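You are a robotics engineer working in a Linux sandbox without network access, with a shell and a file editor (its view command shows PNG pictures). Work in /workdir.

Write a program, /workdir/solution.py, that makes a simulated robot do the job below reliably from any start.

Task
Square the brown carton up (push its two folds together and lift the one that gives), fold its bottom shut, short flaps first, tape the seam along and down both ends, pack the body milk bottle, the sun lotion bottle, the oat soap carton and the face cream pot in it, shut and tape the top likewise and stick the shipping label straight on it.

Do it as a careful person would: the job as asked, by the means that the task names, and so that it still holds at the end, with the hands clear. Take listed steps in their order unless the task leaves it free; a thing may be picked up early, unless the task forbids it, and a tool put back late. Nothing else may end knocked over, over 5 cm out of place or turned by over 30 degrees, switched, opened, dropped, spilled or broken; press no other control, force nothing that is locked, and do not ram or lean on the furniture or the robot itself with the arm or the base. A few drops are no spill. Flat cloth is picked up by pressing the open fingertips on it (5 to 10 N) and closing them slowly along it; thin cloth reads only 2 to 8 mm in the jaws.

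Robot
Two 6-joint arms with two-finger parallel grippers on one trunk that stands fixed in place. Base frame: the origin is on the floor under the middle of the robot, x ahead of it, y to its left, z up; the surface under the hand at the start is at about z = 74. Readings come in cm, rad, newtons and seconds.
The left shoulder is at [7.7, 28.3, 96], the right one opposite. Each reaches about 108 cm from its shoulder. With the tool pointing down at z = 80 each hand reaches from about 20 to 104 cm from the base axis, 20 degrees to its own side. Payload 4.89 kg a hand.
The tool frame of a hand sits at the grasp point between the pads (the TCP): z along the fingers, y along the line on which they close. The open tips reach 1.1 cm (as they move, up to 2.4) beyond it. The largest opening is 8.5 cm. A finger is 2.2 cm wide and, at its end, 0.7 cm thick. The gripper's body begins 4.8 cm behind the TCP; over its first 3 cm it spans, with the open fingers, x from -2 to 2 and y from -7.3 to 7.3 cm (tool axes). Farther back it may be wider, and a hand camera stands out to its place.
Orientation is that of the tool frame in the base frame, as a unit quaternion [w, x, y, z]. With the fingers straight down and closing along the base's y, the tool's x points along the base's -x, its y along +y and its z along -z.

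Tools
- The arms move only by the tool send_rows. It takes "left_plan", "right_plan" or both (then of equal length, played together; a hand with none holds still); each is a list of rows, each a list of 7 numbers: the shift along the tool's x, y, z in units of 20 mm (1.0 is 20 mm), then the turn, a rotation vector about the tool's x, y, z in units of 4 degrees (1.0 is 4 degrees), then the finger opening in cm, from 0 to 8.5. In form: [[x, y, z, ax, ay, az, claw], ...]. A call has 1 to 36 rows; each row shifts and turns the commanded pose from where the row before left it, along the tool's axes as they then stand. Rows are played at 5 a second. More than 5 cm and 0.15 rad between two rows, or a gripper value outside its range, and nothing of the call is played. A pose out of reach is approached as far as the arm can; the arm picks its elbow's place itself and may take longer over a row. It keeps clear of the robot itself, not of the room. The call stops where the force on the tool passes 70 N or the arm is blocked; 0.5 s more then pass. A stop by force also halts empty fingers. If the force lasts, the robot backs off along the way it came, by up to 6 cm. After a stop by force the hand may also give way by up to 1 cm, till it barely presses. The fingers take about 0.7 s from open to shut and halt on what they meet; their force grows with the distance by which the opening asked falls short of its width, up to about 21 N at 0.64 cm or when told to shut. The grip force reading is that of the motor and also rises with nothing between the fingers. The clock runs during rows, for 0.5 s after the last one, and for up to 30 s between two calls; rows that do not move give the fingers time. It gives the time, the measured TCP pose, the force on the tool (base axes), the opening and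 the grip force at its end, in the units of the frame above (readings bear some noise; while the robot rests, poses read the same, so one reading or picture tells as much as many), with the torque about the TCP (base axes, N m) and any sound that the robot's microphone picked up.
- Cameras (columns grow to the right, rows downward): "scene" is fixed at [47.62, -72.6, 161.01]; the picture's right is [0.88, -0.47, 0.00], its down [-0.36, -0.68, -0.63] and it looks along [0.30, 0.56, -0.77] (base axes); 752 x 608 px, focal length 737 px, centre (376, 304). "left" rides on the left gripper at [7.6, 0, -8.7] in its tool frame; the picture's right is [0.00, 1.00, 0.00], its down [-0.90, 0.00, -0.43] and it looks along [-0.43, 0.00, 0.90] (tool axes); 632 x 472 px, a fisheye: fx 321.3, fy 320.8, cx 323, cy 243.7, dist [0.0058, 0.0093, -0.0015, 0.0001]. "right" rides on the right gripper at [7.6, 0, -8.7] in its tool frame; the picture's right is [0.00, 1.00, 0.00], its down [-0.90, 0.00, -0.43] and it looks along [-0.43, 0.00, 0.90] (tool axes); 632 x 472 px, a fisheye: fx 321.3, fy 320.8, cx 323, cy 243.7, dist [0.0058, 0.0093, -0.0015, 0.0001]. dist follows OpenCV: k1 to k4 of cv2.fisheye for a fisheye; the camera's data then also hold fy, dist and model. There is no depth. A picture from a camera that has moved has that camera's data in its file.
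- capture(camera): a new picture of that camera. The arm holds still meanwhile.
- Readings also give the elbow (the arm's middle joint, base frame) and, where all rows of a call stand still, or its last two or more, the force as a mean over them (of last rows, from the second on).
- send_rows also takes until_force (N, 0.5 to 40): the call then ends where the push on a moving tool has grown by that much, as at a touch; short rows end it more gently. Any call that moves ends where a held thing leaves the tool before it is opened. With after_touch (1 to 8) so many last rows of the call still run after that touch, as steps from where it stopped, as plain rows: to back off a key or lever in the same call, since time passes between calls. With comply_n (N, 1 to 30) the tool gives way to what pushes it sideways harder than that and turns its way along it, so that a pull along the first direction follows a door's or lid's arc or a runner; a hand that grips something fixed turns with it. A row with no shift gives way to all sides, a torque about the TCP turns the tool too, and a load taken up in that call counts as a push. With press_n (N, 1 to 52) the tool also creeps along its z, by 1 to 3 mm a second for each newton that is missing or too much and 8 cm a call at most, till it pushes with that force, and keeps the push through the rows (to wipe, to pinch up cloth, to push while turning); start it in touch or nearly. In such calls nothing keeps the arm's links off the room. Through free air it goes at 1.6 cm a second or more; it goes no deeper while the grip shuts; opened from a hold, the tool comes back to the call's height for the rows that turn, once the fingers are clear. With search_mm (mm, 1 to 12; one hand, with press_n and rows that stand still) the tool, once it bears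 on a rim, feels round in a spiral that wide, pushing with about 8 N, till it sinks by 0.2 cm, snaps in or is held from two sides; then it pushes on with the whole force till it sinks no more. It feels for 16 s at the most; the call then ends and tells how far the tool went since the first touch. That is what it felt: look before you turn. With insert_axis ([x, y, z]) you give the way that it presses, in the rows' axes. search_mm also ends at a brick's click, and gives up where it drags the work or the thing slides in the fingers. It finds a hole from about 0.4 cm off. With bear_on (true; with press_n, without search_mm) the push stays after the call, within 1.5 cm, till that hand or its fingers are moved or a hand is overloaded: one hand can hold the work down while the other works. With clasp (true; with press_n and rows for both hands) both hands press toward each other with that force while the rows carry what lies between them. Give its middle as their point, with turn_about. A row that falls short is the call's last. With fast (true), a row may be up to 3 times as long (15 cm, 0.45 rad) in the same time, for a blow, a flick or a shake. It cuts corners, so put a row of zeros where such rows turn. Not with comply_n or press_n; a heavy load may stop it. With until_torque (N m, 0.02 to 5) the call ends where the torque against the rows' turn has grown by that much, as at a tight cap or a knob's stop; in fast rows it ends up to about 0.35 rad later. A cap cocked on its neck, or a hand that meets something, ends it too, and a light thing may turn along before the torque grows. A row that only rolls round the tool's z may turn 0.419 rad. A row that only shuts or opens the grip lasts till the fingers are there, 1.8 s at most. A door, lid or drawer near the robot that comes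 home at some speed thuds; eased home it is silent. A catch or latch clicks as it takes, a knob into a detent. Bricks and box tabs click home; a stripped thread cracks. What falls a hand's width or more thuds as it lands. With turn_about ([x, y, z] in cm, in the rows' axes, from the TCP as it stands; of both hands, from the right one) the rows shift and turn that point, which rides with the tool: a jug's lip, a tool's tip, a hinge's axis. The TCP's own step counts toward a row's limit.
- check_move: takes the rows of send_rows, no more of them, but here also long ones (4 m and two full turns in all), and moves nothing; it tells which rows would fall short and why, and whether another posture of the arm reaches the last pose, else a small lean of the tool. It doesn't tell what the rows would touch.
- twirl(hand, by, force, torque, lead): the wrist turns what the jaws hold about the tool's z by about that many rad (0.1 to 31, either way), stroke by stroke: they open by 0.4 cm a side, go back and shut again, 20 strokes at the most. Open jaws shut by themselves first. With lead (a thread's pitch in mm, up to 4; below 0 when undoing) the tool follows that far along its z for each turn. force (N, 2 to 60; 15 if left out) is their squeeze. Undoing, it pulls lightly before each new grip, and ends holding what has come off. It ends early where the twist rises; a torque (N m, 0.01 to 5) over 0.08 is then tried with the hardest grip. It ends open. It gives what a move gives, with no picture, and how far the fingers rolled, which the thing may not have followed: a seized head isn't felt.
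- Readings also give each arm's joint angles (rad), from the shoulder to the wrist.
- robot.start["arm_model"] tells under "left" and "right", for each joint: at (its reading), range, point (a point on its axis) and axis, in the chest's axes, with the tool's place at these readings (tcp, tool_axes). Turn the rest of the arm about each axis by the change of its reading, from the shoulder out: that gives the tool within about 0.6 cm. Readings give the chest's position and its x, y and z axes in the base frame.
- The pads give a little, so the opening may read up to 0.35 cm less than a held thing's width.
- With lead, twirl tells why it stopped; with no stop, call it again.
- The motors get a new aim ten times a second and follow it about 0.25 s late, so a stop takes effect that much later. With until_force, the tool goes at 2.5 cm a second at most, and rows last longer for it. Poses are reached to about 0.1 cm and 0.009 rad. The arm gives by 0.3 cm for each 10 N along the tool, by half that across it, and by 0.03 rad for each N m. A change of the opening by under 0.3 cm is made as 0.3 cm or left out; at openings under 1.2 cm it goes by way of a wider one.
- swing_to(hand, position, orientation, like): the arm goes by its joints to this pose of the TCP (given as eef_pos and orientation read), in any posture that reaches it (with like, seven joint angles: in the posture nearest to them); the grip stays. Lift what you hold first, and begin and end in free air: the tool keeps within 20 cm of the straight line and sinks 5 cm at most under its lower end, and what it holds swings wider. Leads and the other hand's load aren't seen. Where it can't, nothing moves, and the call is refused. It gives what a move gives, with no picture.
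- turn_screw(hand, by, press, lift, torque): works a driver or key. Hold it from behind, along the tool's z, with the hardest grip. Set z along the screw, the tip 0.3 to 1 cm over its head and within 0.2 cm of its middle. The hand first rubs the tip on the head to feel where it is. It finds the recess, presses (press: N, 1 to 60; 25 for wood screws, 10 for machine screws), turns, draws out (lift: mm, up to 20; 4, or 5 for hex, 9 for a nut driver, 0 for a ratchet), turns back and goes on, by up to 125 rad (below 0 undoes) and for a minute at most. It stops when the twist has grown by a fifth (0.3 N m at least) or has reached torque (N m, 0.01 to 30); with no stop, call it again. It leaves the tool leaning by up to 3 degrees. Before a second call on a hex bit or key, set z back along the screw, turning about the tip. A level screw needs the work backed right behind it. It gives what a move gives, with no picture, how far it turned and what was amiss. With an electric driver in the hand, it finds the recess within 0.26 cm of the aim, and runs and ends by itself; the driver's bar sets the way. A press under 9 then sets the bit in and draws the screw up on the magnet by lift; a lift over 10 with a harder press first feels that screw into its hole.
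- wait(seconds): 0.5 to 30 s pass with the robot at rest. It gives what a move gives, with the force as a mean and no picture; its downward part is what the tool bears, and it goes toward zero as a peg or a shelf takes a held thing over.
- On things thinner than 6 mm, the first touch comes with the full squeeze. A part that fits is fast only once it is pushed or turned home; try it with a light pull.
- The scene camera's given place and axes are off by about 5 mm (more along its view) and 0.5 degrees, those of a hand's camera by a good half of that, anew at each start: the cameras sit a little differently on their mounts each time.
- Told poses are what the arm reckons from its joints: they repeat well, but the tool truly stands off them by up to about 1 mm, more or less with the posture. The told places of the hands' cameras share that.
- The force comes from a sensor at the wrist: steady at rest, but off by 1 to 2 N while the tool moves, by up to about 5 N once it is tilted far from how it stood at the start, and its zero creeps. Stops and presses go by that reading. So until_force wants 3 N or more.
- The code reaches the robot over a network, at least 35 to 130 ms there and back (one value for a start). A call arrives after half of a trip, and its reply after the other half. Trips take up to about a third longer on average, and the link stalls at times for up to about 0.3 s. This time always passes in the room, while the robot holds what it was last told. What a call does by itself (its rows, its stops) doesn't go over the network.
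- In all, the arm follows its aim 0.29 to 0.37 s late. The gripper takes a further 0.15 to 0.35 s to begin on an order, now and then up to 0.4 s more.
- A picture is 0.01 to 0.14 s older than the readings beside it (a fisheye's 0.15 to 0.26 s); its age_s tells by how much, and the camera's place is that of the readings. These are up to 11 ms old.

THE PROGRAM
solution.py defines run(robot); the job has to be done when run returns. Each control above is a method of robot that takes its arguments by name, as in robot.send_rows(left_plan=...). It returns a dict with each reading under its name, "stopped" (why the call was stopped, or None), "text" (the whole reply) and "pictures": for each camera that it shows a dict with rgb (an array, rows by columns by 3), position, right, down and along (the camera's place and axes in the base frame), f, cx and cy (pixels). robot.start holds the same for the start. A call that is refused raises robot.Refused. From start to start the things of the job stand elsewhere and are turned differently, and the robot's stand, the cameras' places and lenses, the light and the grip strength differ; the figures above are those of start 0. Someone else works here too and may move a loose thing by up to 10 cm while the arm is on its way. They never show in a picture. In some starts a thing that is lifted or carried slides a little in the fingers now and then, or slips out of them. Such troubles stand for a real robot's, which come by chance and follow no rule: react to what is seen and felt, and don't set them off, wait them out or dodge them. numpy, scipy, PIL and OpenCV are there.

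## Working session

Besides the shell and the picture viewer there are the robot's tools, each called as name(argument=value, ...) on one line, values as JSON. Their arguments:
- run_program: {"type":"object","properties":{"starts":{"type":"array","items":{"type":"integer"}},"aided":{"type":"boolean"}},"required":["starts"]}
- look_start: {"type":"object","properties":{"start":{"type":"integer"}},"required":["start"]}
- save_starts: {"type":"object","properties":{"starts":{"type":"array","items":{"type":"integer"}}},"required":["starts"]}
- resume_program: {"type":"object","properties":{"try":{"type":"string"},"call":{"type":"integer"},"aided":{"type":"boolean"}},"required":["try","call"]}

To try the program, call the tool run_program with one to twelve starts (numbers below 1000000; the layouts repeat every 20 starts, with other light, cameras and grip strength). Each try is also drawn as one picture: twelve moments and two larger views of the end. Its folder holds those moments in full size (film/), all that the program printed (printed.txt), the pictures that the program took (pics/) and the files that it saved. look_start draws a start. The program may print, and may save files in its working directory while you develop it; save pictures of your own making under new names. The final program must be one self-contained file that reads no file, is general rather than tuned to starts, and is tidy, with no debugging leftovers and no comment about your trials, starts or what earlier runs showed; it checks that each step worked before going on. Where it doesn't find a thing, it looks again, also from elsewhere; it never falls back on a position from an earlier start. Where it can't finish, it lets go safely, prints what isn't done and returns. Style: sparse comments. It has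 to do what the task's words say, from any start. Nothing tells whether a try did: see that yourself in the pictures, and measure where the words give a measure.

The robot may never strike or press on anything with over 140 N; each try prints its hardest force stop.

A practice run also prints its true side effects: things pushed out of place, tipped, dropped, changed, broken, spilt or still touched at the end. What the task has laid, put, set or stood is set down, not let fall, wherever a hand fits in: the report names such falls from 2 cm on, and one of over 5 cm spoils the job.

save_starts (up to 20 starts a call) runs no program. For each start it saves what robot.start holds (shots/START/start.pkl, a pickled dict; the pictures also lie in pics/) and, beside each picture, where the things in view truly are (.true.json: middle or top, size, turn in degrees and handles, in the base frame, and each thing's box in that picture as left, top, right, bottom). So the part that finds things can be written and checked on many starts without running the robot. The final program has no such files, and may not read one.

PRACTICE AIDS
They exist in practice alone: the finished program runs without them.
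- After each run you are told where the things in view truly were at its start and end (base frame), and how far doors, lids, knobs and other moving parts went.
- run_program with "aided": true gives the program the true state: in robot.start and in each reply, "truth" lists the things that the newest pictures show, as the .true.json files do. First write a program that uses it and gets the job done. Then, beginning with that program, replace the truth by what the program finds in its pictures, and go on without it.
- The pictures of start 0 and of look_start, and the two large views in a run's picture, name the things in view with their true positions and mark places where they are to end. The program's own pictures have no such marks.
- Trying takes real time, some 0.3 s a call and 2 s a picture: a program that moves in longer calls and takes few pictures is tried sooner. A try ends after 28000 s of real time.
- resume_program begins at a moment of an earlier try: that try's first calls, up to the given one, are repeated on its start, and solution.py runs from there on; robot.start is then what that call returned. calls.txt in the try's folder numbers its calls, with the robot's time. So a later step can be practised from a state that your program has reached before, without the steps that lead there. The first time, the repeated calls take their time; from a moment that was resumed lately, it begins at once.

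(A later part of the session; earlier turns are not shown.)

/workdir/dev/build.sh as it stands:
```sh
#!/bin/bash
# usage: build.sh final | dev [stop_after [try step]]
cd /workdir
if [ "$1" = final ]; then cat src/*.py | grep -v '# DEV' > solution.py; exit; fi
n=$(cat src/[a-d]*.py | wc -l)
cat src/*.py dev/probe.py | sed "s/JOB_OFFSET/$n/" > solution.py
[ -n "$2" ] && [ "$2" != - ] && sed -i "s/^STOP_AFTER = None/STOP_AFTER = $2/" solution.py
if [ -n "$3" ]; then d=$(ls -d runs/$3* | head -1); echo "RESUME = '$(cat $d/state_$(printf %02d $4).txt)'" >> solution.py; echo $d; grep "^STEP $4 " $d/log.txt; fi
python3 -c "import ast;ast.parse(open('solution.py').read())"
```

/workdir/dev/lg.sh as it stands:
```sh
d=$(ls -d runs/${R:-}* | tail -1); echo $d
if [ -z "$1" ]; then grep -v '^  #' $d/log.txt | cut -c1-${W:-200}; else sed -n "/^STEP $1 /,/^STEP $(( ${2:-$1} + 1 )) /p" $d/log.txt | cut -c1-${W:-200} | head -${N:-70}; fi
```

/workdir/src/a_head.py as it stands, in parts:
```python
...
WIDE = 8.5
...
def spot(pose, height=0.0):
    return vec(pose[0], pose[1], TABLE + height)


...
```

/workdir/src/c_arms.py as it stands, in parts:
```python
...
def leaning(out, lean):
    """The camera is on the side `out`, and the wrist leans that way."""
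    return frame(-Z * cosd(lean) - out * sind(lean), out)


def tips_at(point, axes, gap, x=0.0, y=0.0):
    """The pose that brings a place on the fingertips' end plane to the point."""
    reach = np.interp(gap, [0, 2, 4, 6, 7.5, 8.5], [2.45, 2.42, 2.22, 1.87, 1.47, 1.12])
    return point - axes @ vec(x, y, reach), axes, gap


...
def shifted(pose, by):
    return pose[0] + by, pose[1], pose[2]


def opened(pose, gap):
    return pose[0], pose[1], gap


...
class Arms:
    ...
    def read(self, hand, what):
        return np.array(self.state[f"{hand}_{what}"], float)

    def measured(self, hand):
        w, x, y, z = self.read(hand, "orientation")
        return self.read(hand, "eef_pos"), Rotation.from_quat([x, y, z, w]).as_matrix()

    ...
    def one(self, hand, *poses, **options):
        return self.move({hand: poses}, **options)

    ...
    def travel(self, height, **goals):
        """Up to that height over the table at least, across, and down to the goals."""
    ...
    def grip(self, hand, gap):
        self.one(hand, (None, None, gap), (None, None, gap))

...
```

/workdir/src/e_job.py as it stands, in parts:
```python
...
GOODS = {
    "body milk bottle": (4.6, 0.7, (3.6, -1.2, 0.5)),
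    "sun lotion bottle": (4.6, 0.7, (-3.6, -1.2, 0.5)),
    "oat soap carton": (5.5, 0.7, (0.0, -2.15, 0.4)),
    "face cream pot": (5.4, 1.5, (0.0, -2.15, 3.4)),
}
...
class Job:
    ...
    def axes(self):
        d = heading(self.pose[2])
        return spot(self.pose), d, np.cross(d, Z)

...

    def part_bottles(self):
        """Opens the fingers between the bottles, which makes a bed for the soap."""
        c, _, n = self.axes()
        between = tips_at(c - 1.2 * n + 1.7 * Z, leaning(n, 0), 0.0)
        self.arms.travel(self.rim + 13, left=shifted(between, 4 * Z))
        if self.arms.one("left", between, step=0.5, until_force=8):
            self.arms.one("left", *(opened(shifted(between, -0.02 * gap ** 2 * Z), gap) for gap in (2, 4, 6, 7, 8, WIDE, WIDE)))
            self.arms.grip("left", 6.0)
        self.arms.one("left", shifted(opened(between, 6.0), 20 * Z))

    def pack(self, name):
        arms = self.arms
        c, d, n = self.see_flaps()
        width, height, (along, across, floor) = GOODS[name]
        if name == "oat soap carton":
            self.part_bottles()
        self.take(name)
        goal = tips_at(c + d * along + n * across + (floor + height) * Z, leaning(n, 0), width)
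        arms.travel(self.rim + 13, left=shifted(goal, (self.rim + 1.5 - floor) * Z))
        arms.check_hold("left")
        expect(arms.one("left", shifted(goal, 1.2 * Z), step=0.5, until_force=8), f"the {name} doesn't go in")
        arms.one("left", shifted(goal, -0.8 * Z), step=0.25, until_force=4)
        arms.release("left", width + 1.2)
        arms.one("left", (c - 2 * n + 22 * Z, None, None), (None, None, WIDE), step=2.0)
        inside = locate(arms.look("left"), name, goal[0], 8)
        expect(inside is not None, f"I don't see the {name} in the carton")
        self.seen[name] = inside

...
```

```bash
cd /workdir; python3 - <<'EOF'
p='src/e_job.py'; s=open(p).read()
old=s[s.index('    def part_bottles(self):'):s.index('    def pack(self, name):')]
new='''    def part_bottles(self):
        """Opens the fingers between the bottles, which makes a bed for the soap."""
        arms = self.arms
        c, d, n = self.axes()
        middle = np.mean([(spot(self.seen[name]) - c) @ d for name in GOODS if "bottle" in name])
        between = tips_at(c + np.clip(middle, -1.5, 1.5) * d - 1.8 * n + 2.1 * Z, leaning(n, 0), 0.0)
        arms.travel(self.rim + 13, left=shifted(between, 4 * Z))
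        arms.one("left", between, step=0.5, until_force=10)
        if arms.measured("left")[0][2] < between[0][2] + 0.9:
            between = tips_at(c - 1.8 * n + 2.1 * Z, leaning(n, 0), 0.0)
            arms.one("left", *(opened(shifted(between, -0.02 * gap ** 2 * Z), gap)
                               for gap in (2, 4, 6, 7, 8, WIDE, WIDE)))
            arms.grip("left", 6.0)
        arms.one("left", shifted(arms.aim["left"], 20 * Z))

'''
s=s.replace(old,new); open(p,'w').write(s)
EOF
dev/build.sh dev
```

```text
(no output)
```

run_program(starts=[16,0,17,14,5,7], aided=true)

```text
start 16: the program ran to its end; ended at 862 s after 408 calls; force stops 2, the hardest at 80 N; side effects: none; picture: runs/040_start16/film.png
truly, at the start (base frame, cm): brown carton middle [58.9, 8.6, 74.2], turned -12.0 degrees; body milk bottle middle [50.2, 44.4, 75.7], turned -1.0 degrees; brown carton inside top [57.9, 4.2, 81.8], turned -12.0 degrees; sun lotion bottle middle [58.6, 44.3, 75.7], turned -1.0 degrees; oat soap carton middle [49.9, 30.4, 75.9], turned -1.0 degrees; face cream pot middle [58.3, 30.2, 76.4], turned -1.0 degrees; shipping label middle [56.8, -47.2, 81.5], turned -120.0 degrees; yellow kit tray middle [54.3, 37.8, 74.9], turned -1.0 degrees; red tape gun middle [67.2, -24.4, 76.9], turned -22.0 degrees; brown carton back bottom flap middle [71.6, -3.3, 75.1], turned to 0.0 degrees (shut 90.0, open 0.0); brown carton front bottom flap middle [57.0, -0.1, 74.2], turned to 0.0 degrees (shut 90.0, open 0.0); brown carton left bottom flap middle [53.6, 1.0, 74.8], turned to 0.0 degrees (shut 90.0, open 0.0); brown carton right bottom flap middle [75.1, -3.7, 74.4], turned to -0.0 degrees (shut 90.0, open 0.0); brown carton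 back wall middle [73.5, 5.4, 75.1], turned to 178.0 degrees (shut 90.0, open 0.0); brown carton left wall middle [55.4, 9.3, 74.8], turned to 2.0 degrees (shut 90.0, open 0.0); brown carton left top flap middle [57.2, 17.6, 74.8], turned to 0.0 degrees (shut 90.0, open 0.0)
truly, at the end (base frame, cm): brown carton middle [58.9, -10.2, 79.2], turned 163.0 degrees; brown carton inside top [61.2, -2.9, 74.8], turned 163.0 degrees; sun lotion bottle middle [68.0, -5.0, 76.0], turned -14.0 degrees; oat soap carton middle [60.4, -4.3, 75.8], turned -15.0 degrees; face cream pot middle [60.3, -4.9, 79.3], turned 2.0 degrees; shipping label middle [56.8, -47.2, 81.5], turned -120.0 degrees; brown carton front top flap middle [59.8, -7.5, 86.9], turned to 47.6 degrees (shut 90.0, open 0.0); brown carton back top flap middle [64.0, 8.0, 85.7], turned to -68.5 degrees (shut 90.0, open 0.0); brown carton left top flap middle [67.9, -5.1, 84.0], turned to 88.6 degrees (shut 90.0, open 0.0); brown carton right top flap middle [53.9, -0.4, 83.9], turned to 90.0 degrees (shut 90.0, open 0.0); brown carton back wall middle [62.9, 4.6, 79.2], turned to 92.5 degrees (shut 90.0, open 0.0); brown carton right wall middle [50.2, 0.6, 79.2], turned to 87.5 degrees (shut 90.0, open 0.0); brown carton left wall middle [71.6, -6.1, 79.2], turned to 87.5 degrees (shut 90.0, open 0.0); red tape gun middle [67.5, -24.2, 76.9], turned -23.0 degrees
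truly, parts that move: brown carton back bottom flap turns from 90 (shut) to 0 (open) degrees: 0 at the start, 0 to 90.4 on the way, 90 at the end; brown carton front bottom flap turns from 90 (shut) to 0 (open) degrees: 0 at the start, 0 to 90.3 on the way, 90 at the end; brown carton left bottom flap turns from 90 (shut) to 0 (open) degrees: 0 at the start, -0.5 to 150.8 on the way, 89.7 at the end; brown carton right bottom flap turns from 90 (shut) to 0 (open) degrees: -0 at the start, -0.6 to 149.8 on the way, 89.7 at the end; brown carton back wall turns from 90 (shut) to 0 (open) degrees: 178 at the start, 45.6 to 178 on the way, 92.5 at the end; brown carton left wall turns from 90 (shut) to 0 (open) degrees: 2 at the start, 2 to 134.4 on the way, 87.5 at the end; brown carton left top flap turns from 90 (shut) to 0 (open) degrees: 0 at the start, 0 to 145.7 on the way, 88.6 at the end; brown carton back top flap turns from 90 (shut) to 0 (open) degrees: 0 at the start, -114.7 to 3.5 on the way, -68.5 at the end
Trying again: stopped in row 8 (left hand): the force on the tool passed its limit at 76 N (the readings are from after the stop); the commanded pose is now the measured one
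Trying again: stopped in row 6 (right hand): the force on the tool passed its limit at 80 N (the readings are from after the stop); the commanded pose is now the measured one
Trying again: a long flap doesn't stay down
Stopped because the carton doesn't stand as it should. Not done: fold the top's long flaps; tape the top; stick the label on.

start 0: the program ran to its end; ended at 901 s after 428 calls; force stops 0; side effects: none; picture: runs/040_start0/film.png
truly, at the start (base frame, cm): brown carton middle [74.5, 5.7, 74.2], turned -61.0 degrees; body milk bottle middle [78.8, 45.1, 75.7], turned -87.0 degrees; brown carton inside top [70.6, 3.5, 81.8], turned -61.0 degrees; sun lotion bottle middle [79.3, 36.7, 75.7], turned -87.0 degrees; oat soap carton middle [64.8, 44.4, 75.9], turned -87.0 degrees; face cream pot middle [65.2, 36.0, 76.4], turned -87.0 degrees; shipping label middle [73.2, -47.4, 81.5], turned -62.0 degrees; brown carton front bottom flap middle [66.8, 1.3, 74.2], turned to 0.0 degrees (shut 90.0, open 0.0); brown carton left bottom flap middle [65.4, 4.6, 74.8], turned to 0.0 degrees (shut 90.0, open 0.0); brown carton back bottom flap middle [74.1, -11.8, 75.1], turned to 0.0 degrees (shut 90.0, open 0.0); yellow kit tray middle [72.5, 40.6, 74.9], turned -87.0 degrees; brown carton right bottom flap middle [76.2, -14.6, 74.4], turned to -0.0 degrees (shut 90.0, open 0.0); brown carton left wall middle [72.8, 8.7, 74.8], turned to 2.0 degrees (shut 90.0, open 0.0); brown carton back wall middle [81.9, -7.4, 75.1], turned to 178.0 degrees (shut 90.0, open 0.0); brown carton right wall middle [83.6, -10.5, 74.4], turned to 2.0 degrees (shut 90.0, open 0.0); red tape gun middle [79.0, -26.9, 76.9], turned -9.0 degrees
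truly, at the end (base frame, cm): brown carton middle [61.3, -7.0, 79.2], turned 160.0 degrees; shipping label middle [62.8, -2.7, 84.5], turned -110.0 degrees; brown carton back top flap middle [64.7, 4.1, 84.3], turned to 90.2 degrees (shut 90.0, open 0.0); brown carton left top flap middle [70.5, -2.3, 83.9], turned to 89.9 degrees (shut 90.0, open 0.0); brown carton front top flap middle [62.6, -3.4, 84.3], turned to 90.2 degrees (shut 90.0, open 0.0); brown carton back wall middle [66.0, 7.7, 79.2], turned to 92.6 degrees (shut 90.0, open 0.0); brown carton right top flap middle [56.8, 3.0, 83.9], turned to 90.0 degrees (shut 90.0, open 0.0); red tape gun middle [79.4, -26.9, 76.9], turned -10.0 degrees; brown carton left wall middle [74.2, -3.4, 79.2], turned to 87.4 degrees (shut 90.0, open 0.0)
truly, parts that move: brown carton front bottom flap turns from 90 (shut) to 0 (open) degrees: 0 at the start, 0 to 90.3 on the way, 90 at the end; brown carton left bottom flap turns from 90 (shut) to 0 (open) degrees: 0 at the start, 0 to 150.4 on the way, 89.7 at the end; brown carton back bottom flap turns from 90 (shut) to 0 (open) degrees: 0 at the start, 0 to 90.4 on the way, 90 at the end; brown carton right bottom flap turns from 90 (shut) to 0 (open) degrees: -0 at the start, -0.1 to 149.7 on the way, 89.7 at the end; brown carton left wall turns from 90 (shut) to 0 (open) degrees: 2 at the start, 2 to 135 on the way, 87.4 at the end; brown carton back wall turns from 90 (shut) to 0 (open) degrees: 178 at the start, 45 to 178 on the way, 92.6 at the end; brown carton right wall turns from 90 (shut) to 0 (open) degrees: 2 at the start, 2 to 135 on the way, 87.4 at the end; brown carton left top flap turns from 90 (shut) to 0 (open) degrees: 0 at the start, 0 to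 146.2 on the way, 89.9 at the end
The carton is packed, taped and labelled.

start 17: the program ran to its end; ended at 952 s after 439 calls; force stops 0; side effects: none; picture: runs/040_start17/film.png
truly, at the start (base frame, cm): brown carton middle [66.0, 16.7, 74.2], turned 9.0 degrees; body milk bottle middle [86.6, 52.1, 75.7], turned -89.0 degrees; brown carton inside top [66.7, 12.3, 81.8], turned 9.0 degrees; sun lotion bottle middle [86.7, 43.7, 75.7], turned -89.0 degrees; oat soap carton middle [72.6, 52.0, 75.9], turned -89.0 degrees; face cream pot middle [72.7, 43.6, 76.4], turned -89.0 degrees; shipping label middle [65.8, -34.5, 81.5], turned -102.0 degrees; red tape gun middle [72.0, -15.5, 76.9], turned -5.0 degrees; brown carton left bottom flap middle [63.8, 7.8, 74.8], turned to 0.0 degrees (shut 90.0, open 0.0); brown carton front bottom flap middle [67.4, 8.0, 74.2], turned to 0.0 degrees (shut 90.0, open 0.0); brown carton left wall middle [62.5, 16.2, 74.8], turned to 2.0 degrees (shut 90.0, open 0.0); brown carton back bottom flap middle [82.2, 10.2, 75.1], turned to 0.0 degrees (shut 90.0, open 0.0); label feeder middle [68.2, -35.0, 77.7], turned -102.0 degrees; yellow kit tray middle [80.1, 47.9, 74.9], turned -89.0 degrees; brown carton left top flap middle [61.2, 24.6, 74.8], turned to 0.0 degrees (shut 90.0, open 0.0); brown carton back wall middle [80.8, 19.0, 75.1], turned to 178.0 degrees (shut 90.0, open 0.0)
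truly, at the end (base frame, cm): brown carton middle [58.6, -4.2, 79.2], turned 161.0 degrees; shipping label middle [60.3, 0.2, 84.5], turned -110.0 degrees; brown carton back top flap middle [61.9, 6.9, 84.3], turned to 90.2 degrees (shut 90.0, open 0.0); brown carton left top flap middle [67.8, 0.6, 83.9], turned to 89.9 degrees (shut 90.0, open 0.0); brown carton back wall middle [63.1, 10.5, 79.2], turned to 92.6 degrees (shut 90.0, open 0.0); brown carton front top flap middle [59.9, -0.6, 84.3], turned to 90.2 degrees (shut 90.0, open 0.0); brown carton right top flap middle [54.0, 5.7, 83.9], turned to 90.0 degrees (shut 90.0, open 0.0); red tape gun middle [72.3, -15.3, 76.9], turned -5.0 degrees; label feeder middle [68.2, -35.0, 77.7], turned -102.0 degrees; brown carton left wall middle [71.4, -0.6, 79.2], turned to 87.4 degrees (shut 90.0, open 0.0)
truly, parts that move: brown carton left bottom flap turns from 90 (shut) to 0 (open) degrees: 0 at the start, -0.3 to 148.8 on the way, 89.7 at the end; brown carton front bottom flap turns from 90 (shut) to 0 (open) degrees: 0 at the start, 0 to 90.3 on the way, 90 at the end; brown carton left wall turns from 90 (shut) to 0 (open) degrees: 2 at the start, 2 to 135 on the way, 87.4 at the end; brown carton back bottom flap turns from 90 (shut) to 0 (open) degrees: 0 at the start, 0 to 90.3 on the way, 90 at the end; brown carton left top flap turns from 90 (shut) to 0 (open) degrees: 0 at the start, 0 to 146.9 on the way, 89.9 at the end; brown carton back wall turns from 90 (shut) to 0 (open) degrees: 178 at the start, 45 to 178 on the way, 92.6 at the end; brown carton back top flap turns from 90 (shut) to 0 (open) degrees: 0 at the start, -105 to 90.3 on the way, 90.2 at the end; brown carton front top flap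 turns from 90 (shut) to 0 (open) degrees: 0 at the start, -105.7 to 90.3 on the way, 90.2 at the end
The carton is packed, taped and labelled.

start 14: the program ran to its end; ended at 886 s after 417 calls; force stops 0; side effects: none; picture: runs/040_start14/film.png
truly, at the start (base frame, cm): brown carton middle [62.6, 3.7, 74.2], turned -127.0 degrees; body milk bottle middle [64.3, 30.5, 75.7], turned 81.0 degrees; brown carton inside top [59.0, 6.4, 81.8], turned -127.0 degrees; sun lotion bottle middle [65.6, 38.8, 75.7], turned 81.0 degrees; oat soap carton middle [78.2, 28.3, 75.9], turned 81.0 degrees; face cream pot middle [79.5, 36.6, 76.4], turned 81.0 degrees; shipping label middle [63.9, -44.1, 81.5], turned -127.0 degrees; brown carton back top flap middle [60.8, -13.6, 75.1], turned to 0.0 degrees (shut 90.0, open 0.0); red tape gun middle [65.1, -27.3, 76.9], turned -9.0 degrees; brown carton back wall middle [53.6, -8.3, 75.1], turned to 178.0 degrees (shut 90.0, open 0.0); yellow kit tray middle [71.4, 33.6, 74.9], turned 81.0 degrees; brown carton front top flap middle [69.7, -1.6, 74.2], turned to 0.0 degrees (shut 90.0, open 0.0); brown carton left top flap middle [71.5, 1.5, 74.8], turned to 0.0 degrees (shut 90.0, open 0.0); brown carton back bottom flap middle [46.5, -3.0, 75.1], turned to 0.0 degrees (shut 90.0, open 0.0); brown carton left wall middle [64.7, 6.5, 74.8], turned to 2.0 degrees (shut 90.0, open 0.0); brown carton front bottom flap middle [55.4, 9.0, 74.2], turned to 0.0 degrees (shut 90.0, open 0.0)
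truly, at the end (base frame, cm): brown carton middle [57.6, -6.8, 79.2], turned 159.0 degrees; shipping label middle [59.5, -2.4, 84.5], turned -111.0 degrees; brown carton back top flap middle [61.1, 4.2, 84.3], turned to 90.2 degrees (shut 90.0, open 0.0); brown carton left top flap middle [66.9, -2.3, 83.9], turned to 89.9 degrees (shut 90.0, open 0.0); brown carton front top flap middle [59.0, -3.2, 84.3], turned to 90.2 degrees (shut 90.0, open 0.0); red tape gun middle [65.4, -26.9, 76.9], turned -9.0 degrees; brown carton right top flap middle [53.2, 3.3, 83.9], turned to 89.9 degrees (shut 90.0, open 0.0); brown carton back wall middle [62.5, 7.8, 79.2], turned to 92.5 degrees (shut 90.0, open 0.0); brown carton left wall middle [70.5, -3.5, 79.2], turned to 87.5 degrees (shut 90.0, open 0.0)
truly, parts that move: brown carton back top flap turns from 90 (shut) to 0 (open) degrees: 0 at the start, -106.2 to 90.3 on the way, 90.2 at the end; brown carton back wall turns from 90 (shut) to 0 (open) degrees: 178 at the start, 45 to 178 on the way, 92.5 at the end; brown carton front top flap turns from 90 (shut) to 0 (open) degrees: 0 at the start, -105.2 to 90.3 on the way, 90.2 at the end; brown carton left top flap turns from 90 (shut) to 0 (open) degrees: 0 at the start, 0 to 147.2 on the way, 89.9 at the end; brown carton back bottom flap turns from 90 (shut) to 0 (open) degrees: 0 at the start, 0 to 90.3 on the way, 90 at the end; brown carton left wall turns from 90 (shut) to 0 (open) degrees: 2 at the start, 2 to 135 on the way, 87.5 at the end; brown carton front bottom flap turns from 90 (shut) to 0 (open) degrees: 0 at the start, 0 to 90.4 on the way, 90 at the end; brown carton left bottom flap turns from 90 (shut) to 0 (open) degrees: 0 at the start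, 0 to 151.4 on the way, 89.7 at the end
The carton is packed, taped and labelled.

start 5: the program ran to its end; ended at 710 s after 335 calls; force stops 1, the hardest at 75 N; side effects: none; picture: runs/040_start5/film.png
truly, at the start (base frame, cm): body milk bottle middle [62.4, 37.9, 75.7], turned 120.0 degrees; brown carton inside top [60.0, 14.7, 81.8], turned -110.0 degrees; sun lotion bottle middle [58.2, 45.1, 75.7], turned 120.0 degrees; oat soap carton middle [74.6, 44.9, 75.9], turned 120.0 degrees; face cream pot middle [70.4, 52.1, 76.4], turned 120.0 degrees; shipping label middle [63.2, -39.1, 81.5], turned -115.0 degrees; brown carton right wall middle [57.8, -4.2, 74.4], turned to 2.0 degrees (shut 90.0, open 0.0); brown carton back wall middle [59.0, -0.9, 75.1], turned to 178.0 degrees (shut 90.0, open 0.0); brown carton right bottom flap middle [49.8, -1.2, 74.4], turned to -0.0 degrees (shut 90.0, open 0.0); brown carton right top flap middle [65.7, -7.1, 74.4], turned to -0.0 degrees (shut 90.0, open 0.0); brown carton back bottom flap middle [50.6, 2.2, 75.1], turned to 0.0 degrees (shut 90.0, open 0.0); brown carton back top flap middle [67.3, -3.9, 75.1], turned to 0.0 degrees (shut 90.0, open 0.0); red tape gun middle [69.0, -21.5, 76.9], turned 3.0 degrees; yellow kit tray middle [66.0, 44.8, 74.9], turned 120.0 degrees; brown carton front bottom flap middle [55.9, 16.3, 74.2], turned to 0.0 degrees (shut 90.0, open 0.0); brown carton front top flap middle [72.5, 10.1, 74.2], turned to 0.0 degrees (shut 90.0, open 0.0)
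truly, at the end (base frame, cm): brown carton middle [59.7, -8.1, 79.2], turned 163.0 degrees; body milk bottle middle [54.5, 1.0, 76.0], turned 155.0 degrees; brown carton inside top [61.9, -0.7, 74.8], turned 163.0 degrees; sun lotion bottle middle [68.5, -2.3, 76.0], turned -169.0 degrees; oat soap carton middle [61.0, -2.8, 75.8], turned 164.0 degrees; face cream pot middle [61.3, -2.9, 79.3], turned 124.0 degrees; shipping label middle [63.2, -39.1, 81.5], turned -115.0 degrees; brown carton front top flap middle [58.9, -10.8, 86.9], turned to -47.3 degrees (shut 90.0, open 0.0); brown carton back top flap middle [64.4, 9.7, 86.6], turned to -52.9 degrees (shut 90.0, open 0.0); brown carton left top flap middle [68.6, -2.9, 84.0], turned to 88.8 degrees (shut 90.0, open 0.0); brown carton right top flap middle [54.6, 1.7, 83.9], turned to 89.7 degrees (shut 90.0, open 0.0); brown carton back wall middle [63.5, 6.8, 79.2], turned to 92.5 degrees (shut 90.0, open 0.0); brown carton left wall middle [72.3, -3.9, 79.2], turned to 87.5 degrees (shut 90.0, open 0.0); brown carton right wall middle [50.9, 2.6, 79.2], turned to 87.5 degrees (shut 90.0, open 0.0); red tape gun middle [69.0, -21.4, 76.9], turned 3.0 degrees; brown carton back bottom flap middle [62.4, 3.2, 74.2], turned to 90.0 degrees (shut 90.0, open 0.0)
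truly, parts that move: brown carton right wall turns from 90 (shut) to 0 (open) degrees: 2 at the start, 2 to 135 on the way, 87.5 at the end; brown carton back wall turns from 90 (shut) to 0 (open) degrees: 178 at the start, 45 to 178 on the way, 92.5 at the end; brown carton right bottom flap turns from 90 (shut) to 0 (open) degrees: -0 at the start, -0.4 to 150.2 on the way, 89.7 at the end; brown carton right top flap turns from 90 (shut) to 0 (open) degrees: -0 at the start, -0 to 148.5 on the way, 89.7 at the end; brown carton back bottom flap turns from 90 (shut) to 0 (open) degrees: 0 at the start, 0 to 90.3 on the way, 90 at the end; brown carton back top flap turns from 90 (shut) to 0 (open) degrees: 0 at the start, -105.5 to 3.1 on the way, -52.9 at the end; brown carton front bottom flap turns from 90 (shut) to 0 (open) degrees: 0 at the start, 0 to 90.4 on the way, 90 at the end; brown carton front top flap turns from 90 (shut) to 0 (open) degrees: 0 at the start, -106.5 to 3.8 on the way, -47.3 at the end
Trying again: stopped in row 8 (left hand): the force on the tool passed its limit at 75 N (the readings are from after the stop); the commanded pose is now the measured one
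Trying again: a long flap is in the way
Trying again: a long flap is in the way
Stopped because a long flap is in the way. Not done: fold the top's long flaps; tape the top; stick the label on.

start 7: the program ran to its end; ended at 968 s after 476 calls; force stops 0; side effects: none; picture: runs/040_start7/film.png
truly, at the start (base frame, cm): brown carton middle [56.7, 2.3, 74.2], turned -72.0 degrees; body milk bottle middle [64.1, 24.9, 75.7], turned 84.0 degrees; brown carton inside top [52.4, 0.9, 81.8], turned -72.0 degrees; sun lotion bottle middle [65.0, 33.2, 75.7], turned 84.0 degrees; oat soap carton middle [78.1, 23.4, 75.9], turned 84.0 degrees; face cream pot middle [79.0, 31.8, 76.4], turned 84.0 degrees; shipping label middle [67.5, -53.2, 81.5], turned -70.0 degrees; red tape gun middle [62.7, -34.8, 76.9], turned -3.0 degrees; brown carton back wall middle [61.3, -12.0, 75.1], turned to 178.0 degrees (shut 90.0, open 0.0); brown carton back bottom flap middle [52.8, -14.7, 75.1], turned to 0.0 degrees (shut 90.0, open 0.0); brown carton back top flap middle [69.7, -9.3, 75.1], turned to 0.0 degrees (shut 90.0, open 0.0); yellow kit tray middle [71.1, 28.4, 74.9], turned 84.0 degrees; brown carton front bottom flap middle [48.2, -0.5, 74.2], turned to 0.0 degrees (shut 90.0, open 0.0); brown carton left top flap middle [63.7, 8.2, 74.8], turned to 0.0 degrees (shut 90.0, open 0.0); brown carton left wall middle [55.6, 5.6, 74.8], turned to 2.0 degrees (shut 90.0, open 0.0); label feeder middle [69.8, -52.3, 77.7], turned -70.0 degrees
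truly, at the end (base frame, cm): brown carton middle [57.7, -6.9, 79.2], turned 159.0 degrees; shipping label middle [59.4, -2.5, 84.5], turned -112.0 degrees; brown carton back top flap middle [61.1, 4.1, 84.3], turned to 90.2 degrees (shut 90.0, open 0.0); brown carton left top flap middle [66.9, -2.3, 83.9], turned to 89.9 degrees (shut 90.0, open 0.0); brown carton front top flap middle [59.0, -3.3, 84.3], turned to 90.2 degrees (shut 90.0, open 0.0); brown carton right top flap middle [53.2, 3.2, 83.9], turned to 89.9 degrees (shut 90.0, open 0.0); brown carton back wall middle [62.5, 7.7, 79.2], turned to 92.6 degrees (shut 90.0, open 0.0); brown carton left wall middle [70.5, -3.5, 79.2], turned to 87.4 degrees (shut 90.0, open 0.0); red tape gun middle [62.9, -34.8, 76.9], turned 0.0 degrees; yellow kit tray middle [71.1, 28.4, 74.9], turned 84.0 degrees
truly, parts that move: brown carton back wall turns from 90 (shut) to 0 (open) degrees: 178 at the start, 45 to 178 on the way, 92.6 at the end; brown carton back bottom flap turns from 90 (shut) to 0 (open) degrees: 0 at the start, 0 to 90.4 on the way, 90 at the end; brown carton back top flap turns from 90 (shut) to 0 (open) degrees: 0 at the start, -106 to 90.3 on the way, 90.2 at the end; brown carton front bottom flap turns from 90 (shut) to 0 (open) degrees: 0 at the start, 0 to 90.3 on the way, 90 at the end; brown carton left top flap turns from 90 (shut) to 0 (open) degrees: 0 at the start, 0 to 147.3 on the way, 89.9 at the end; brown carton left wall turns from 90 (shut) to 0 (open) degrees: 2 at the start, 2 to 135 on the way, 87.4 at the end; brown carton front top flap turns from 90 (shut) to 0 (open) degrees: 0 at the start, -106 to 90.3 on the way, 90.2 at the end; brown carton left bottom flap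 turns from 90 (shut) to 0 (open) degrees: 0 at the start, -0.3 to 147 on the way, 89.7 at the end
Trying again: the roller doesn't bear on the carton
The carton is packed, taped and labelled.
```

```bash
cd /workdir; R=040_start16 W=190 N=22 dev/lg.sh 15; R=040_start5 W=190 N=18 dev/lg.sh 15;  R=040_start14 W=190 N=24 dev/lg.sh 15
```

```text
runs/040_start16
STEP 15 fold the top's long flaps: call 322, 687 s
  #323 689s fold_long_flaps:340 l(67.3 17.3 95.2) F(-0.1 0.5 0.9) g5.0 r(55.1 -16.9 95.2) F(-0.3 1.0 0.1) g5.0 C(58.8 -7.2 79.2)159/90 mid(61.20 0.10 79.20) Fb90 Bb90 Ft-60 Bt-62 Lt88 Rt90 
  #324 693s fold_long_flaps:341 l(67.3 17.2 87.7) F(-0.1 0.0 0.9) g5.0 r(55.1 -17.0 87.7) F(0.4 0.8 -0.3) g5.0 C(58.8 -7.2 79.2)159/90 mid(61.20 0.10 79.20) Fb90 Bb90 Ft-60 Bt-62 Lt88 Rt90 
  #325 696s fold_long_flaps:342 l(64.8 10.4 89.4) F(3.3 19.2 16.1) g5.1 r(57.6 -10.0 89.3) F(-8.8 -18.6 15.9) g5.0 C(58.9 -7.2 79.2)160/90 mid(61.25 0.15 79.20) W88 Fb90 Bb90 Ft-19 Bt-19 Lt8
STOP #326 698s fold_in_turn:303 of 8 rows: stopped in row 8 (left hand): the force on the tool passed its limit at 76 N (the readings are from after the stop); the commanded pose is now the 
FAILED #326 fold_in_turn:303: stopped in row 8 (left hand): the force on the tool passed its limit at 76 N (the readings are from after the stop); the commanded pose is now the measured one
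  #326 698s fold_in_turn:303 l(65.7 12.1 88.0) F(-0.8 4.5 4.2) g5.2 C(59.0 -7.3 79.2)160/90 mid(61.35 0.00 79.20) W88 Fb90 Bb90 Ft-18 Bt-39 Lt88 Rt90 ['stopped in row 8 (left hand): the forc
  #327 700s let_go:70 l(65.8 12.1 87.8) F(-0.2 2.2 1.9) g6.6 C(59.1 -7.2 79.2)160/90 mid(61.45 0.15 79.20) W88 Fb90 Bb90 Ft-20 Bt-39 Lt88 Rt90 
  #328 702s let_go:72 l(65.9 12.9 106.1) F(-0.1 0.3 1.4) g6.6 C(59.1 -7.1 79.2)160/90 W88 Fb90 Lb90 Rb90 Ft-20 Bt-40 Lt88 Rt90 
  #329 704s let_go:70 r(57.7 -10.0 89.2) F(-0.8 0.2 -0.9) g6.5 C(59.2 -7.0 79.2)160/90 W88 Fb90 Lb90 Rb90 Ft-21 Bt-41 Lt88 Rt90 
  #330 706s let_go:72 r(57.6 -10.4 106.6) F(-0.4 0.7 -1.1) g6.5 C(59.2 -6.9 79.2)160/90 mid(61.55 0.40 79.20) W88 Fb90 Bb90 Ft-37 Bt-41 Lt88 Rt90 
  #331 707s see_carton:128 l(64.7 10.6 110.9) F(-0.4 0.7 0.5) g8.5 r(57.5 -10.5 111.4) F(-0.3 1.8 -0.6) g8.5 C(59.2 -6.9 79.2)160/90 mid(61.55 0.40 79.20) W88 Fb90 Bb90 Ft-37 Bt-41 Lt88 Rt90
  #332 708s see_carton:130 wait  C(59.2 -6.9 79.2)160/90 mid(61.55 0.40 79.20) W88 Fb90 Bb90 Ft-37 Bt-41 Lt88 Rt90 
FIT #334 see_carton:134 (61.71 0.66 161.83 99.12 114.80 -23.41 -20.10) share 0.91 | C(59.2 -6.9 79.2)160/90 mid(61.55 0.40 79.20) W88 Fb90 Bb90 Ft-37 Bt-41 Lt88 Rt90 (0.4s)
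  #335 711s fold_long_flaps:340 l(66.2 14.3 95.1) F(0.6 0.2 0.4) g5.0 r(57.3 -13.0 95.2) F(-0.1 0.0 -0.4) g5.0 C(59.2 -6.9 79.2)160/90 mid(61.55 0.40 79.20) W88 Fb90 Bb90 Ft-37 Bt-41 Lt88 Rt
  #336 715s fold_long_flaps:341 l(66.2 14.3 87.6) F(-0.2 0.6 1.0) g5.0 r(57.3 -13.0 87.6) F(-0.1 0.0 -0.4) g5.0 C(59.2 -6.9 79.2)160/90 mid(61.55 0.40 79.20) W88 Fb90 Bb90 Ft-37 Bt-41 Lt88 R
  #337 717s fold_long_flaps:342 l(65.1 10.7 89.3) F(1.5 12.7 16.1) g5.3 r(58.5 -9.1 88.7) F(-1.7 -3.9 1.2) g5.0 C(59.2 -7.0 79.2)160/90 mid(61.55 0.35 79.20) W88 Fb90 Bb90 Ft-7 Bt-20 Lt88 Rt
STOP #338 718s fold_in_turn:303 of 8 rows: stopped in row 4 (left hand): the held thing left the tool; the commanded pose is now the measured one heard None
  #339 720s fold_in_turn:303 l(64.9 10.3 85.4) F(2.6 10.3 6.4) g5.2 C(58.0 -11.1 79.2)161/90 mid(60.20 -3.75 79.20) W88 Fb90 Bb90 Ft54 Bt-64 Lt89 Rt90 
STOP #340 724s fold_in_turn:304 of 21 rows: stopped in row 14 (left hand): the held thing left the tool; the commanded pose is now the measured one heard None
  #341 726s fold_in_turn:304 r(60.6 -2.8 86.8) F(-0.7 1.9 -0.4) g5.0 C(58.0 -11.6 79.2)161/90 mid(60.15 -4.20 79.20) W88 Fb90 Bb90 Ft16 Bt-52 Lt88 Rt90 
  #342 729s fold_in_turn:305 r(58.3 -9.7 89.2) F(0.3 3.4 -0.7) g5.0 C(58.0 -11.6 79.2)161/90 mid(60.15 -4.20 79.20) W88 Fb90 Bb90 Ft-10 Bt-52 Lt88 Rt90 
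runs/040_start5
STEP 15 fold the top's long flaps: call 297, 644 s
  #298 646s fold_long_flaps:340 l(67.5 17.0 95.1) F(-0.8 -0.9 1.3) g5.0 r(55.3 -17.3 95.2) F(-0.3 0.5 0.0) g5.0 C(58.9 -7.4 79.2)159/90 mid(61.35 -0.10 79.20) Fb90 Bb90 Ft-61 Bt-61 Lt89 Rt90
  #299 650s fold_long_flaps:341 l(67.6 17.1 87.6) F(-1.4 -1.3 1.2) g5.0 r(55.3 -17.4 87.7) F(-0.4 -0.4 0.3) g5.0 C(58.9 -7.4 79.2)159/90 mid(61.35 -0.10 79.20) W88 Fb90 Bb90 Ft-61 Bt-61 Lt89
  #300 653s fold_long_flaps:342 l(65.1 10.0 89.3) F(1.2 13.5 16.2) g5.1 r(57.8 -10.3 89.3) F(-9.5 -17.5 16.9) g5.1 C(59.1 -7.4 79.2)160/90 mid(61.40 -0.10 79.20) W88 Fb90 Bb90 Ft-20 Bt-20 Lt
STOP #301 656s fold_in_turn:303 of 8 rows: stopped in row 8 (left hand): the force on the tool passed its limit at 75 N (the readings are from after the stop); the commanded pose is now the 
FAILED #301 fold_in_turn:303: stopped in row 8 (left hand): the force on the tool passed its limit at 75 N (the readings are from after the stop); the commanded pose is now the measured one
  #301 656s fold_in_turn:303 l(66.0 11.7 87.6) F(-0.4 2.7 3.7) g5.1 C(59.1 -7.8 79.2)160/90 mid(61.40 -0.50 79.20) W88 Fb90 Bb90 Ft-18 Bt-43 Lt89 Rt90 ['stopped in row 8 (left hand): the for
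  #302 658s let_go:70 l(66.0 11.8 87.8) F(-0.3 -1.3 1.1) g6.7 C(59.3 -7.6 79.2)160/90 mid(61.60 -0.25 79.20) W88 Fb90 Bb90 Ft-19 Bt-41 Lt89 Rt90 
  #303 660s let_go:72 l(66.3 12.5 106.0) F(-0.6 -1.7 0.6) g6.7 C(59.3 -7.5 79.2)160/90 W88 Fb90 Lb90 Rb90 Ft-20 Bt-40 Lt89 Rt90 
  #304 662s let_go:70 r(58.0 -10.4 89.2) F(-0.9 -1.2 0.2) g6.5 C(59.3 -7.5 79.2)160/90 W88 Fb90 Lb90 Rb90 Ft-20 Bt-40 Lt89 Rt90 
  #305 664s let_go:72 r(57.8 -10.9 106.6) F(-0.1 -0.1 -0.5) g6.5 C(59.3 -7.3 79.2)160/90 mid(61.65 0.00 79.20) W88 Fb90 Bb90 Ft-36 Bt-41 Lt89 Rt90 
  #306 665s see_carton:128 l(65.0 10.1 110.8) F(-0.2 -1.0 0.8) g8.5 r(57.8 -10.9 111.4) F(-0.4 0.2 -0.7) g8.5 C(59.3 -7.3 79.2)160/90 mid(61.65 0.00 79.20) W88 Fb90 Bb90 Ft-36 Bt-41 Lt89 Rt9
  #307 666s see_carton:130 wait  C(59.3 -7.3 79.2)160/90 mid(61.65 0.00 79.20) W88 Fb90 Bb90 Ft-36 Bt-41 Lt89 Rt90 
FIT #309 see_carton:134 (61.98 0.06 161.84 109.64 103.39 -20.40 -17.18) share 0.90 | C(59.3 -7.3 79.2)160/90 mid(61.65 0.00 79.20) W88 Fb90 Bb90 Ft-36 Bt-41 Lt89 Rt90 (0.5s)
  #310 669s fold_long_flaps:340 l(66.4 13.3 95.1) F(-0.8 -0.8 1.2) g5.0 r(57.6 -13.2 95.0) F(-0.2 -0.1 0.0) g5.0 C(59.3 -7.3 79.2)160/90 mid(61.65 0.00 79.20) W88 Fb90 Bb90 Ft-36 Bt-41 Lt89 
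  #311 672s fold_long_flaps:341 l(66.4 13.3 91.9) F(-0.4 0.3 1.2) g5.0 r(57.6 -13.3 92.0) F(-1.0 -2.2 2.1) g5.0 C(59.4 -7.3 79.2)160/90 mid(61.70 0.05 79.20) W88 Fb90 Bb90 Ft-38 Bt-42 Lt89 R
FAILED #311 fold_long_flaps:341: a long flap is in the way
  #312 673s let_go:70 l(66.4 13.3 91.9) F(-0.7 -0.4 0.4) g6.5 C(59.4 -7.3 79.2)160/90 mid(61.70 0.05 79.20) W88 Fb90 Bb90 Ft-38 Bt-42 Lt89 Rt90 
runs/040_start14
STEP 15 fold the top's long flaps: call 299, 645 s
  #300 648s fold_long_flaps:340 l(66.3 17.5 95.2) F(0.8 -0.2 0.8) g5.0 r(53.2 -16.2 95.2) F(-0.2 -0.8 0.0) g5.0 C(57.2 -6.5 79.2)158/90 mid(59.80 0.75 79.20) Fb90 Bb90 Ft-60 Bt-61 Lt89 Rt90 
  #301 652s fold_long_flaps:341 l(66.4 17.5 87.7) F(0.8 -0.4 0.5) g5.0 r(53.2 -16.1 87.7) F(0.3 -0.4 0.1) g5.0 C(57.2 -6.5 79.2)158/90 mid(59.80 0.75 79.20) Fb90 Bb90 Ft-60 Bt-61 Lt89 Rt90 
  #302 655s fold_long_flaps:342 l(63.8 10.7 89.3) F(3.8 15.5 14.6) g5.1 r(55.9 -9.3 89.3) F(-10.2 -18.2 17.1) g5.1 C(57.3 -6.6 79.2)159/90 mid(59.80 0.70 79.20) W88 Fb90 Bb90 Ft-19 Bt-19 Lt8
  #303 658s fold_in_turn:303 l(63.5 10.3 85.2) F(3.3 11.7 2.9) g5.0 C(57.6 -6.1 79.2)159/90 mid(60.05 1.15 79.25) W88 Bb90 Rb90 Ft-20 Bt-24 Lt89 Rt90 
  #304 662s fold_in_turn:304 r(58.4 -2.9 87.1) F(-1.7 -4.7 6.8) g5.1 C(57.5 -6.4 79.2)159/90 mid(60.00 0.85 79.20) W88 Fb90 Bb90 Ft85 Bt-24 Lt90 Rt90 
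  #305 665s fold_in_turn:305 r(55.7 -9.6 89.1) F(0.0 -0.7 -0.5) g5.0 C(57.4 -6.5 79.2)159/90 mid(59.90 0.75 79.20) W88 Bb90 Rb90 Ft33 Bt-24 Lt89 Rt90 
  #306 667s fold_in_turn:306 l(63.8 11.0 89.0) F(0.8 0.0 -0.5) g5.0 C(57.4 -6.7 79.2)159/89 mid(59.85 0.60 79.35) W88 Fb90 Bb90 Ft32 Bt-26 Lt89 Rt90 
  #307 669s fold_in_turn:303 r(56.1 -8.5 85.1) F(-0.6 -1.5 -0.5) g5.0 C(57.4 -6.7 79.2)159/89 mid(59.90 0.55 79.35) W88 Fb90 Lb90 Ft32 Bt-26 Lt89 Rt90 
  #308 674s fold_in_turn:304 l(61.3 4.3 87.1) F(2.4 4.5 8.1) g5.1 C(57.4 -6.8 79.2)159/90 mid(59.85 0.45 79.20) W88 Fb90 Bb90 Ft32 Bt84 Lt89 Rt90 
  #309 677s fold_in_turn:305 l(63.8 11.0 89.1) F(1.1 -0.2 1.4) g5.0 C(57.4 -6.8 79.2)159/90 mid(59.85 0.50 79.20) W88 Fb90 Lb90 Ft32 Bt31 Lt89 Rt90 
  #310 679s fold_in_turn:306 r(55.7 -9.7 89.1) F(-0.5 -0.5 -0.2) g5.0 C(57.3 -6.8 79.2)159/90 mid(59.80 0.50 79.20) W88 Fb90 Bb90 Ft32 Bt31 Lt89 Rt90 
  #311 682s fold_in_turn:308 l(61.3 4.2 87.1) F(1.9 3.7 7.4) g5.1 r(58.4 -2.9 87.1) F(-1.9 -4.3 6.1) g5.1 C(57.4 -6.8 79.2)159/90 mid(59.85 0.50 79.20) W88 Fb90 Bb90 Ft86 Bt85 Lt90 Rt90 
  #312 683s fold_long_flaps:347 l(61.2 4.2 86.7) F(1.7 3.0 9.0) g5.1 r(58.4 -2.8 86.8) F(-1.2 -4.6 8.1) g5.1 C(57.4 -6.8 79.2)159/90 mid(59.85 0.50 79.20) W88 Fb90 Bb90 Ft90 Bt90 Lt90 Rt90 
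  #313 692s fold_long_flaps:348 wait l(61.2 4.2 86.7) F(1.6 3.2 9.4) g5.1 r(58.4 -2.8 86.8) F(-1.3 -4.5 8.1) g5.1 C(57.4 -6.8 79.2)159/90 mid(59.85 0.50 79.20) W88 Fb90 Bb90 Ft90 Bt90 Lt90 R
  #314 694s fold_long_flaps:349 l(63.2 9.5 92.3) F(0.9 -1.3 1.0) g5.0 r(56.3 -8.1 92.3) F(-0.1 -0.5 -0.1) g5.0 C(57.4 -6.8 79.2)159/90 mid(59.85 0.50 79.20) W88 Fb90 Bb90 Ft47 Bt47 Lt89 Rt90
  #315 696s see_carton:128 l(63.8 11.0 108.7) F(0.8 -0.6 0.4) g8.5 r(55.8 -9.7 108.7) F(-0.1 -0.5 -0.3) g8.5 C(57.4 -6.8 79.2)159/90 mid(59.85 0.50 79.20) W88 Fb90 Bb90 Ft47 Bt47 Lt89 Rt90 
  #316 697s see_carton:130 wait  C(57.4 -6.8 79.2)159/90 mid(59.85 0.50 79.20) W88 Fb90 Bb90 Ft47 Bt47 Lt89 Rt90 
FIT #318 see_carton:134 (59.77 0.47 158.39 91.21 90.19 47.58 47.49) share 0.91 | C(57.4 -6.8 79.2)159/90 mid(59.85 0.50 79.20) W88 Fb90 Bb90 Lb90 Ft47 Bt47 Lt89 Rt90 (0.4s)
STEP 16 tape the top: call 318, 697 s
```

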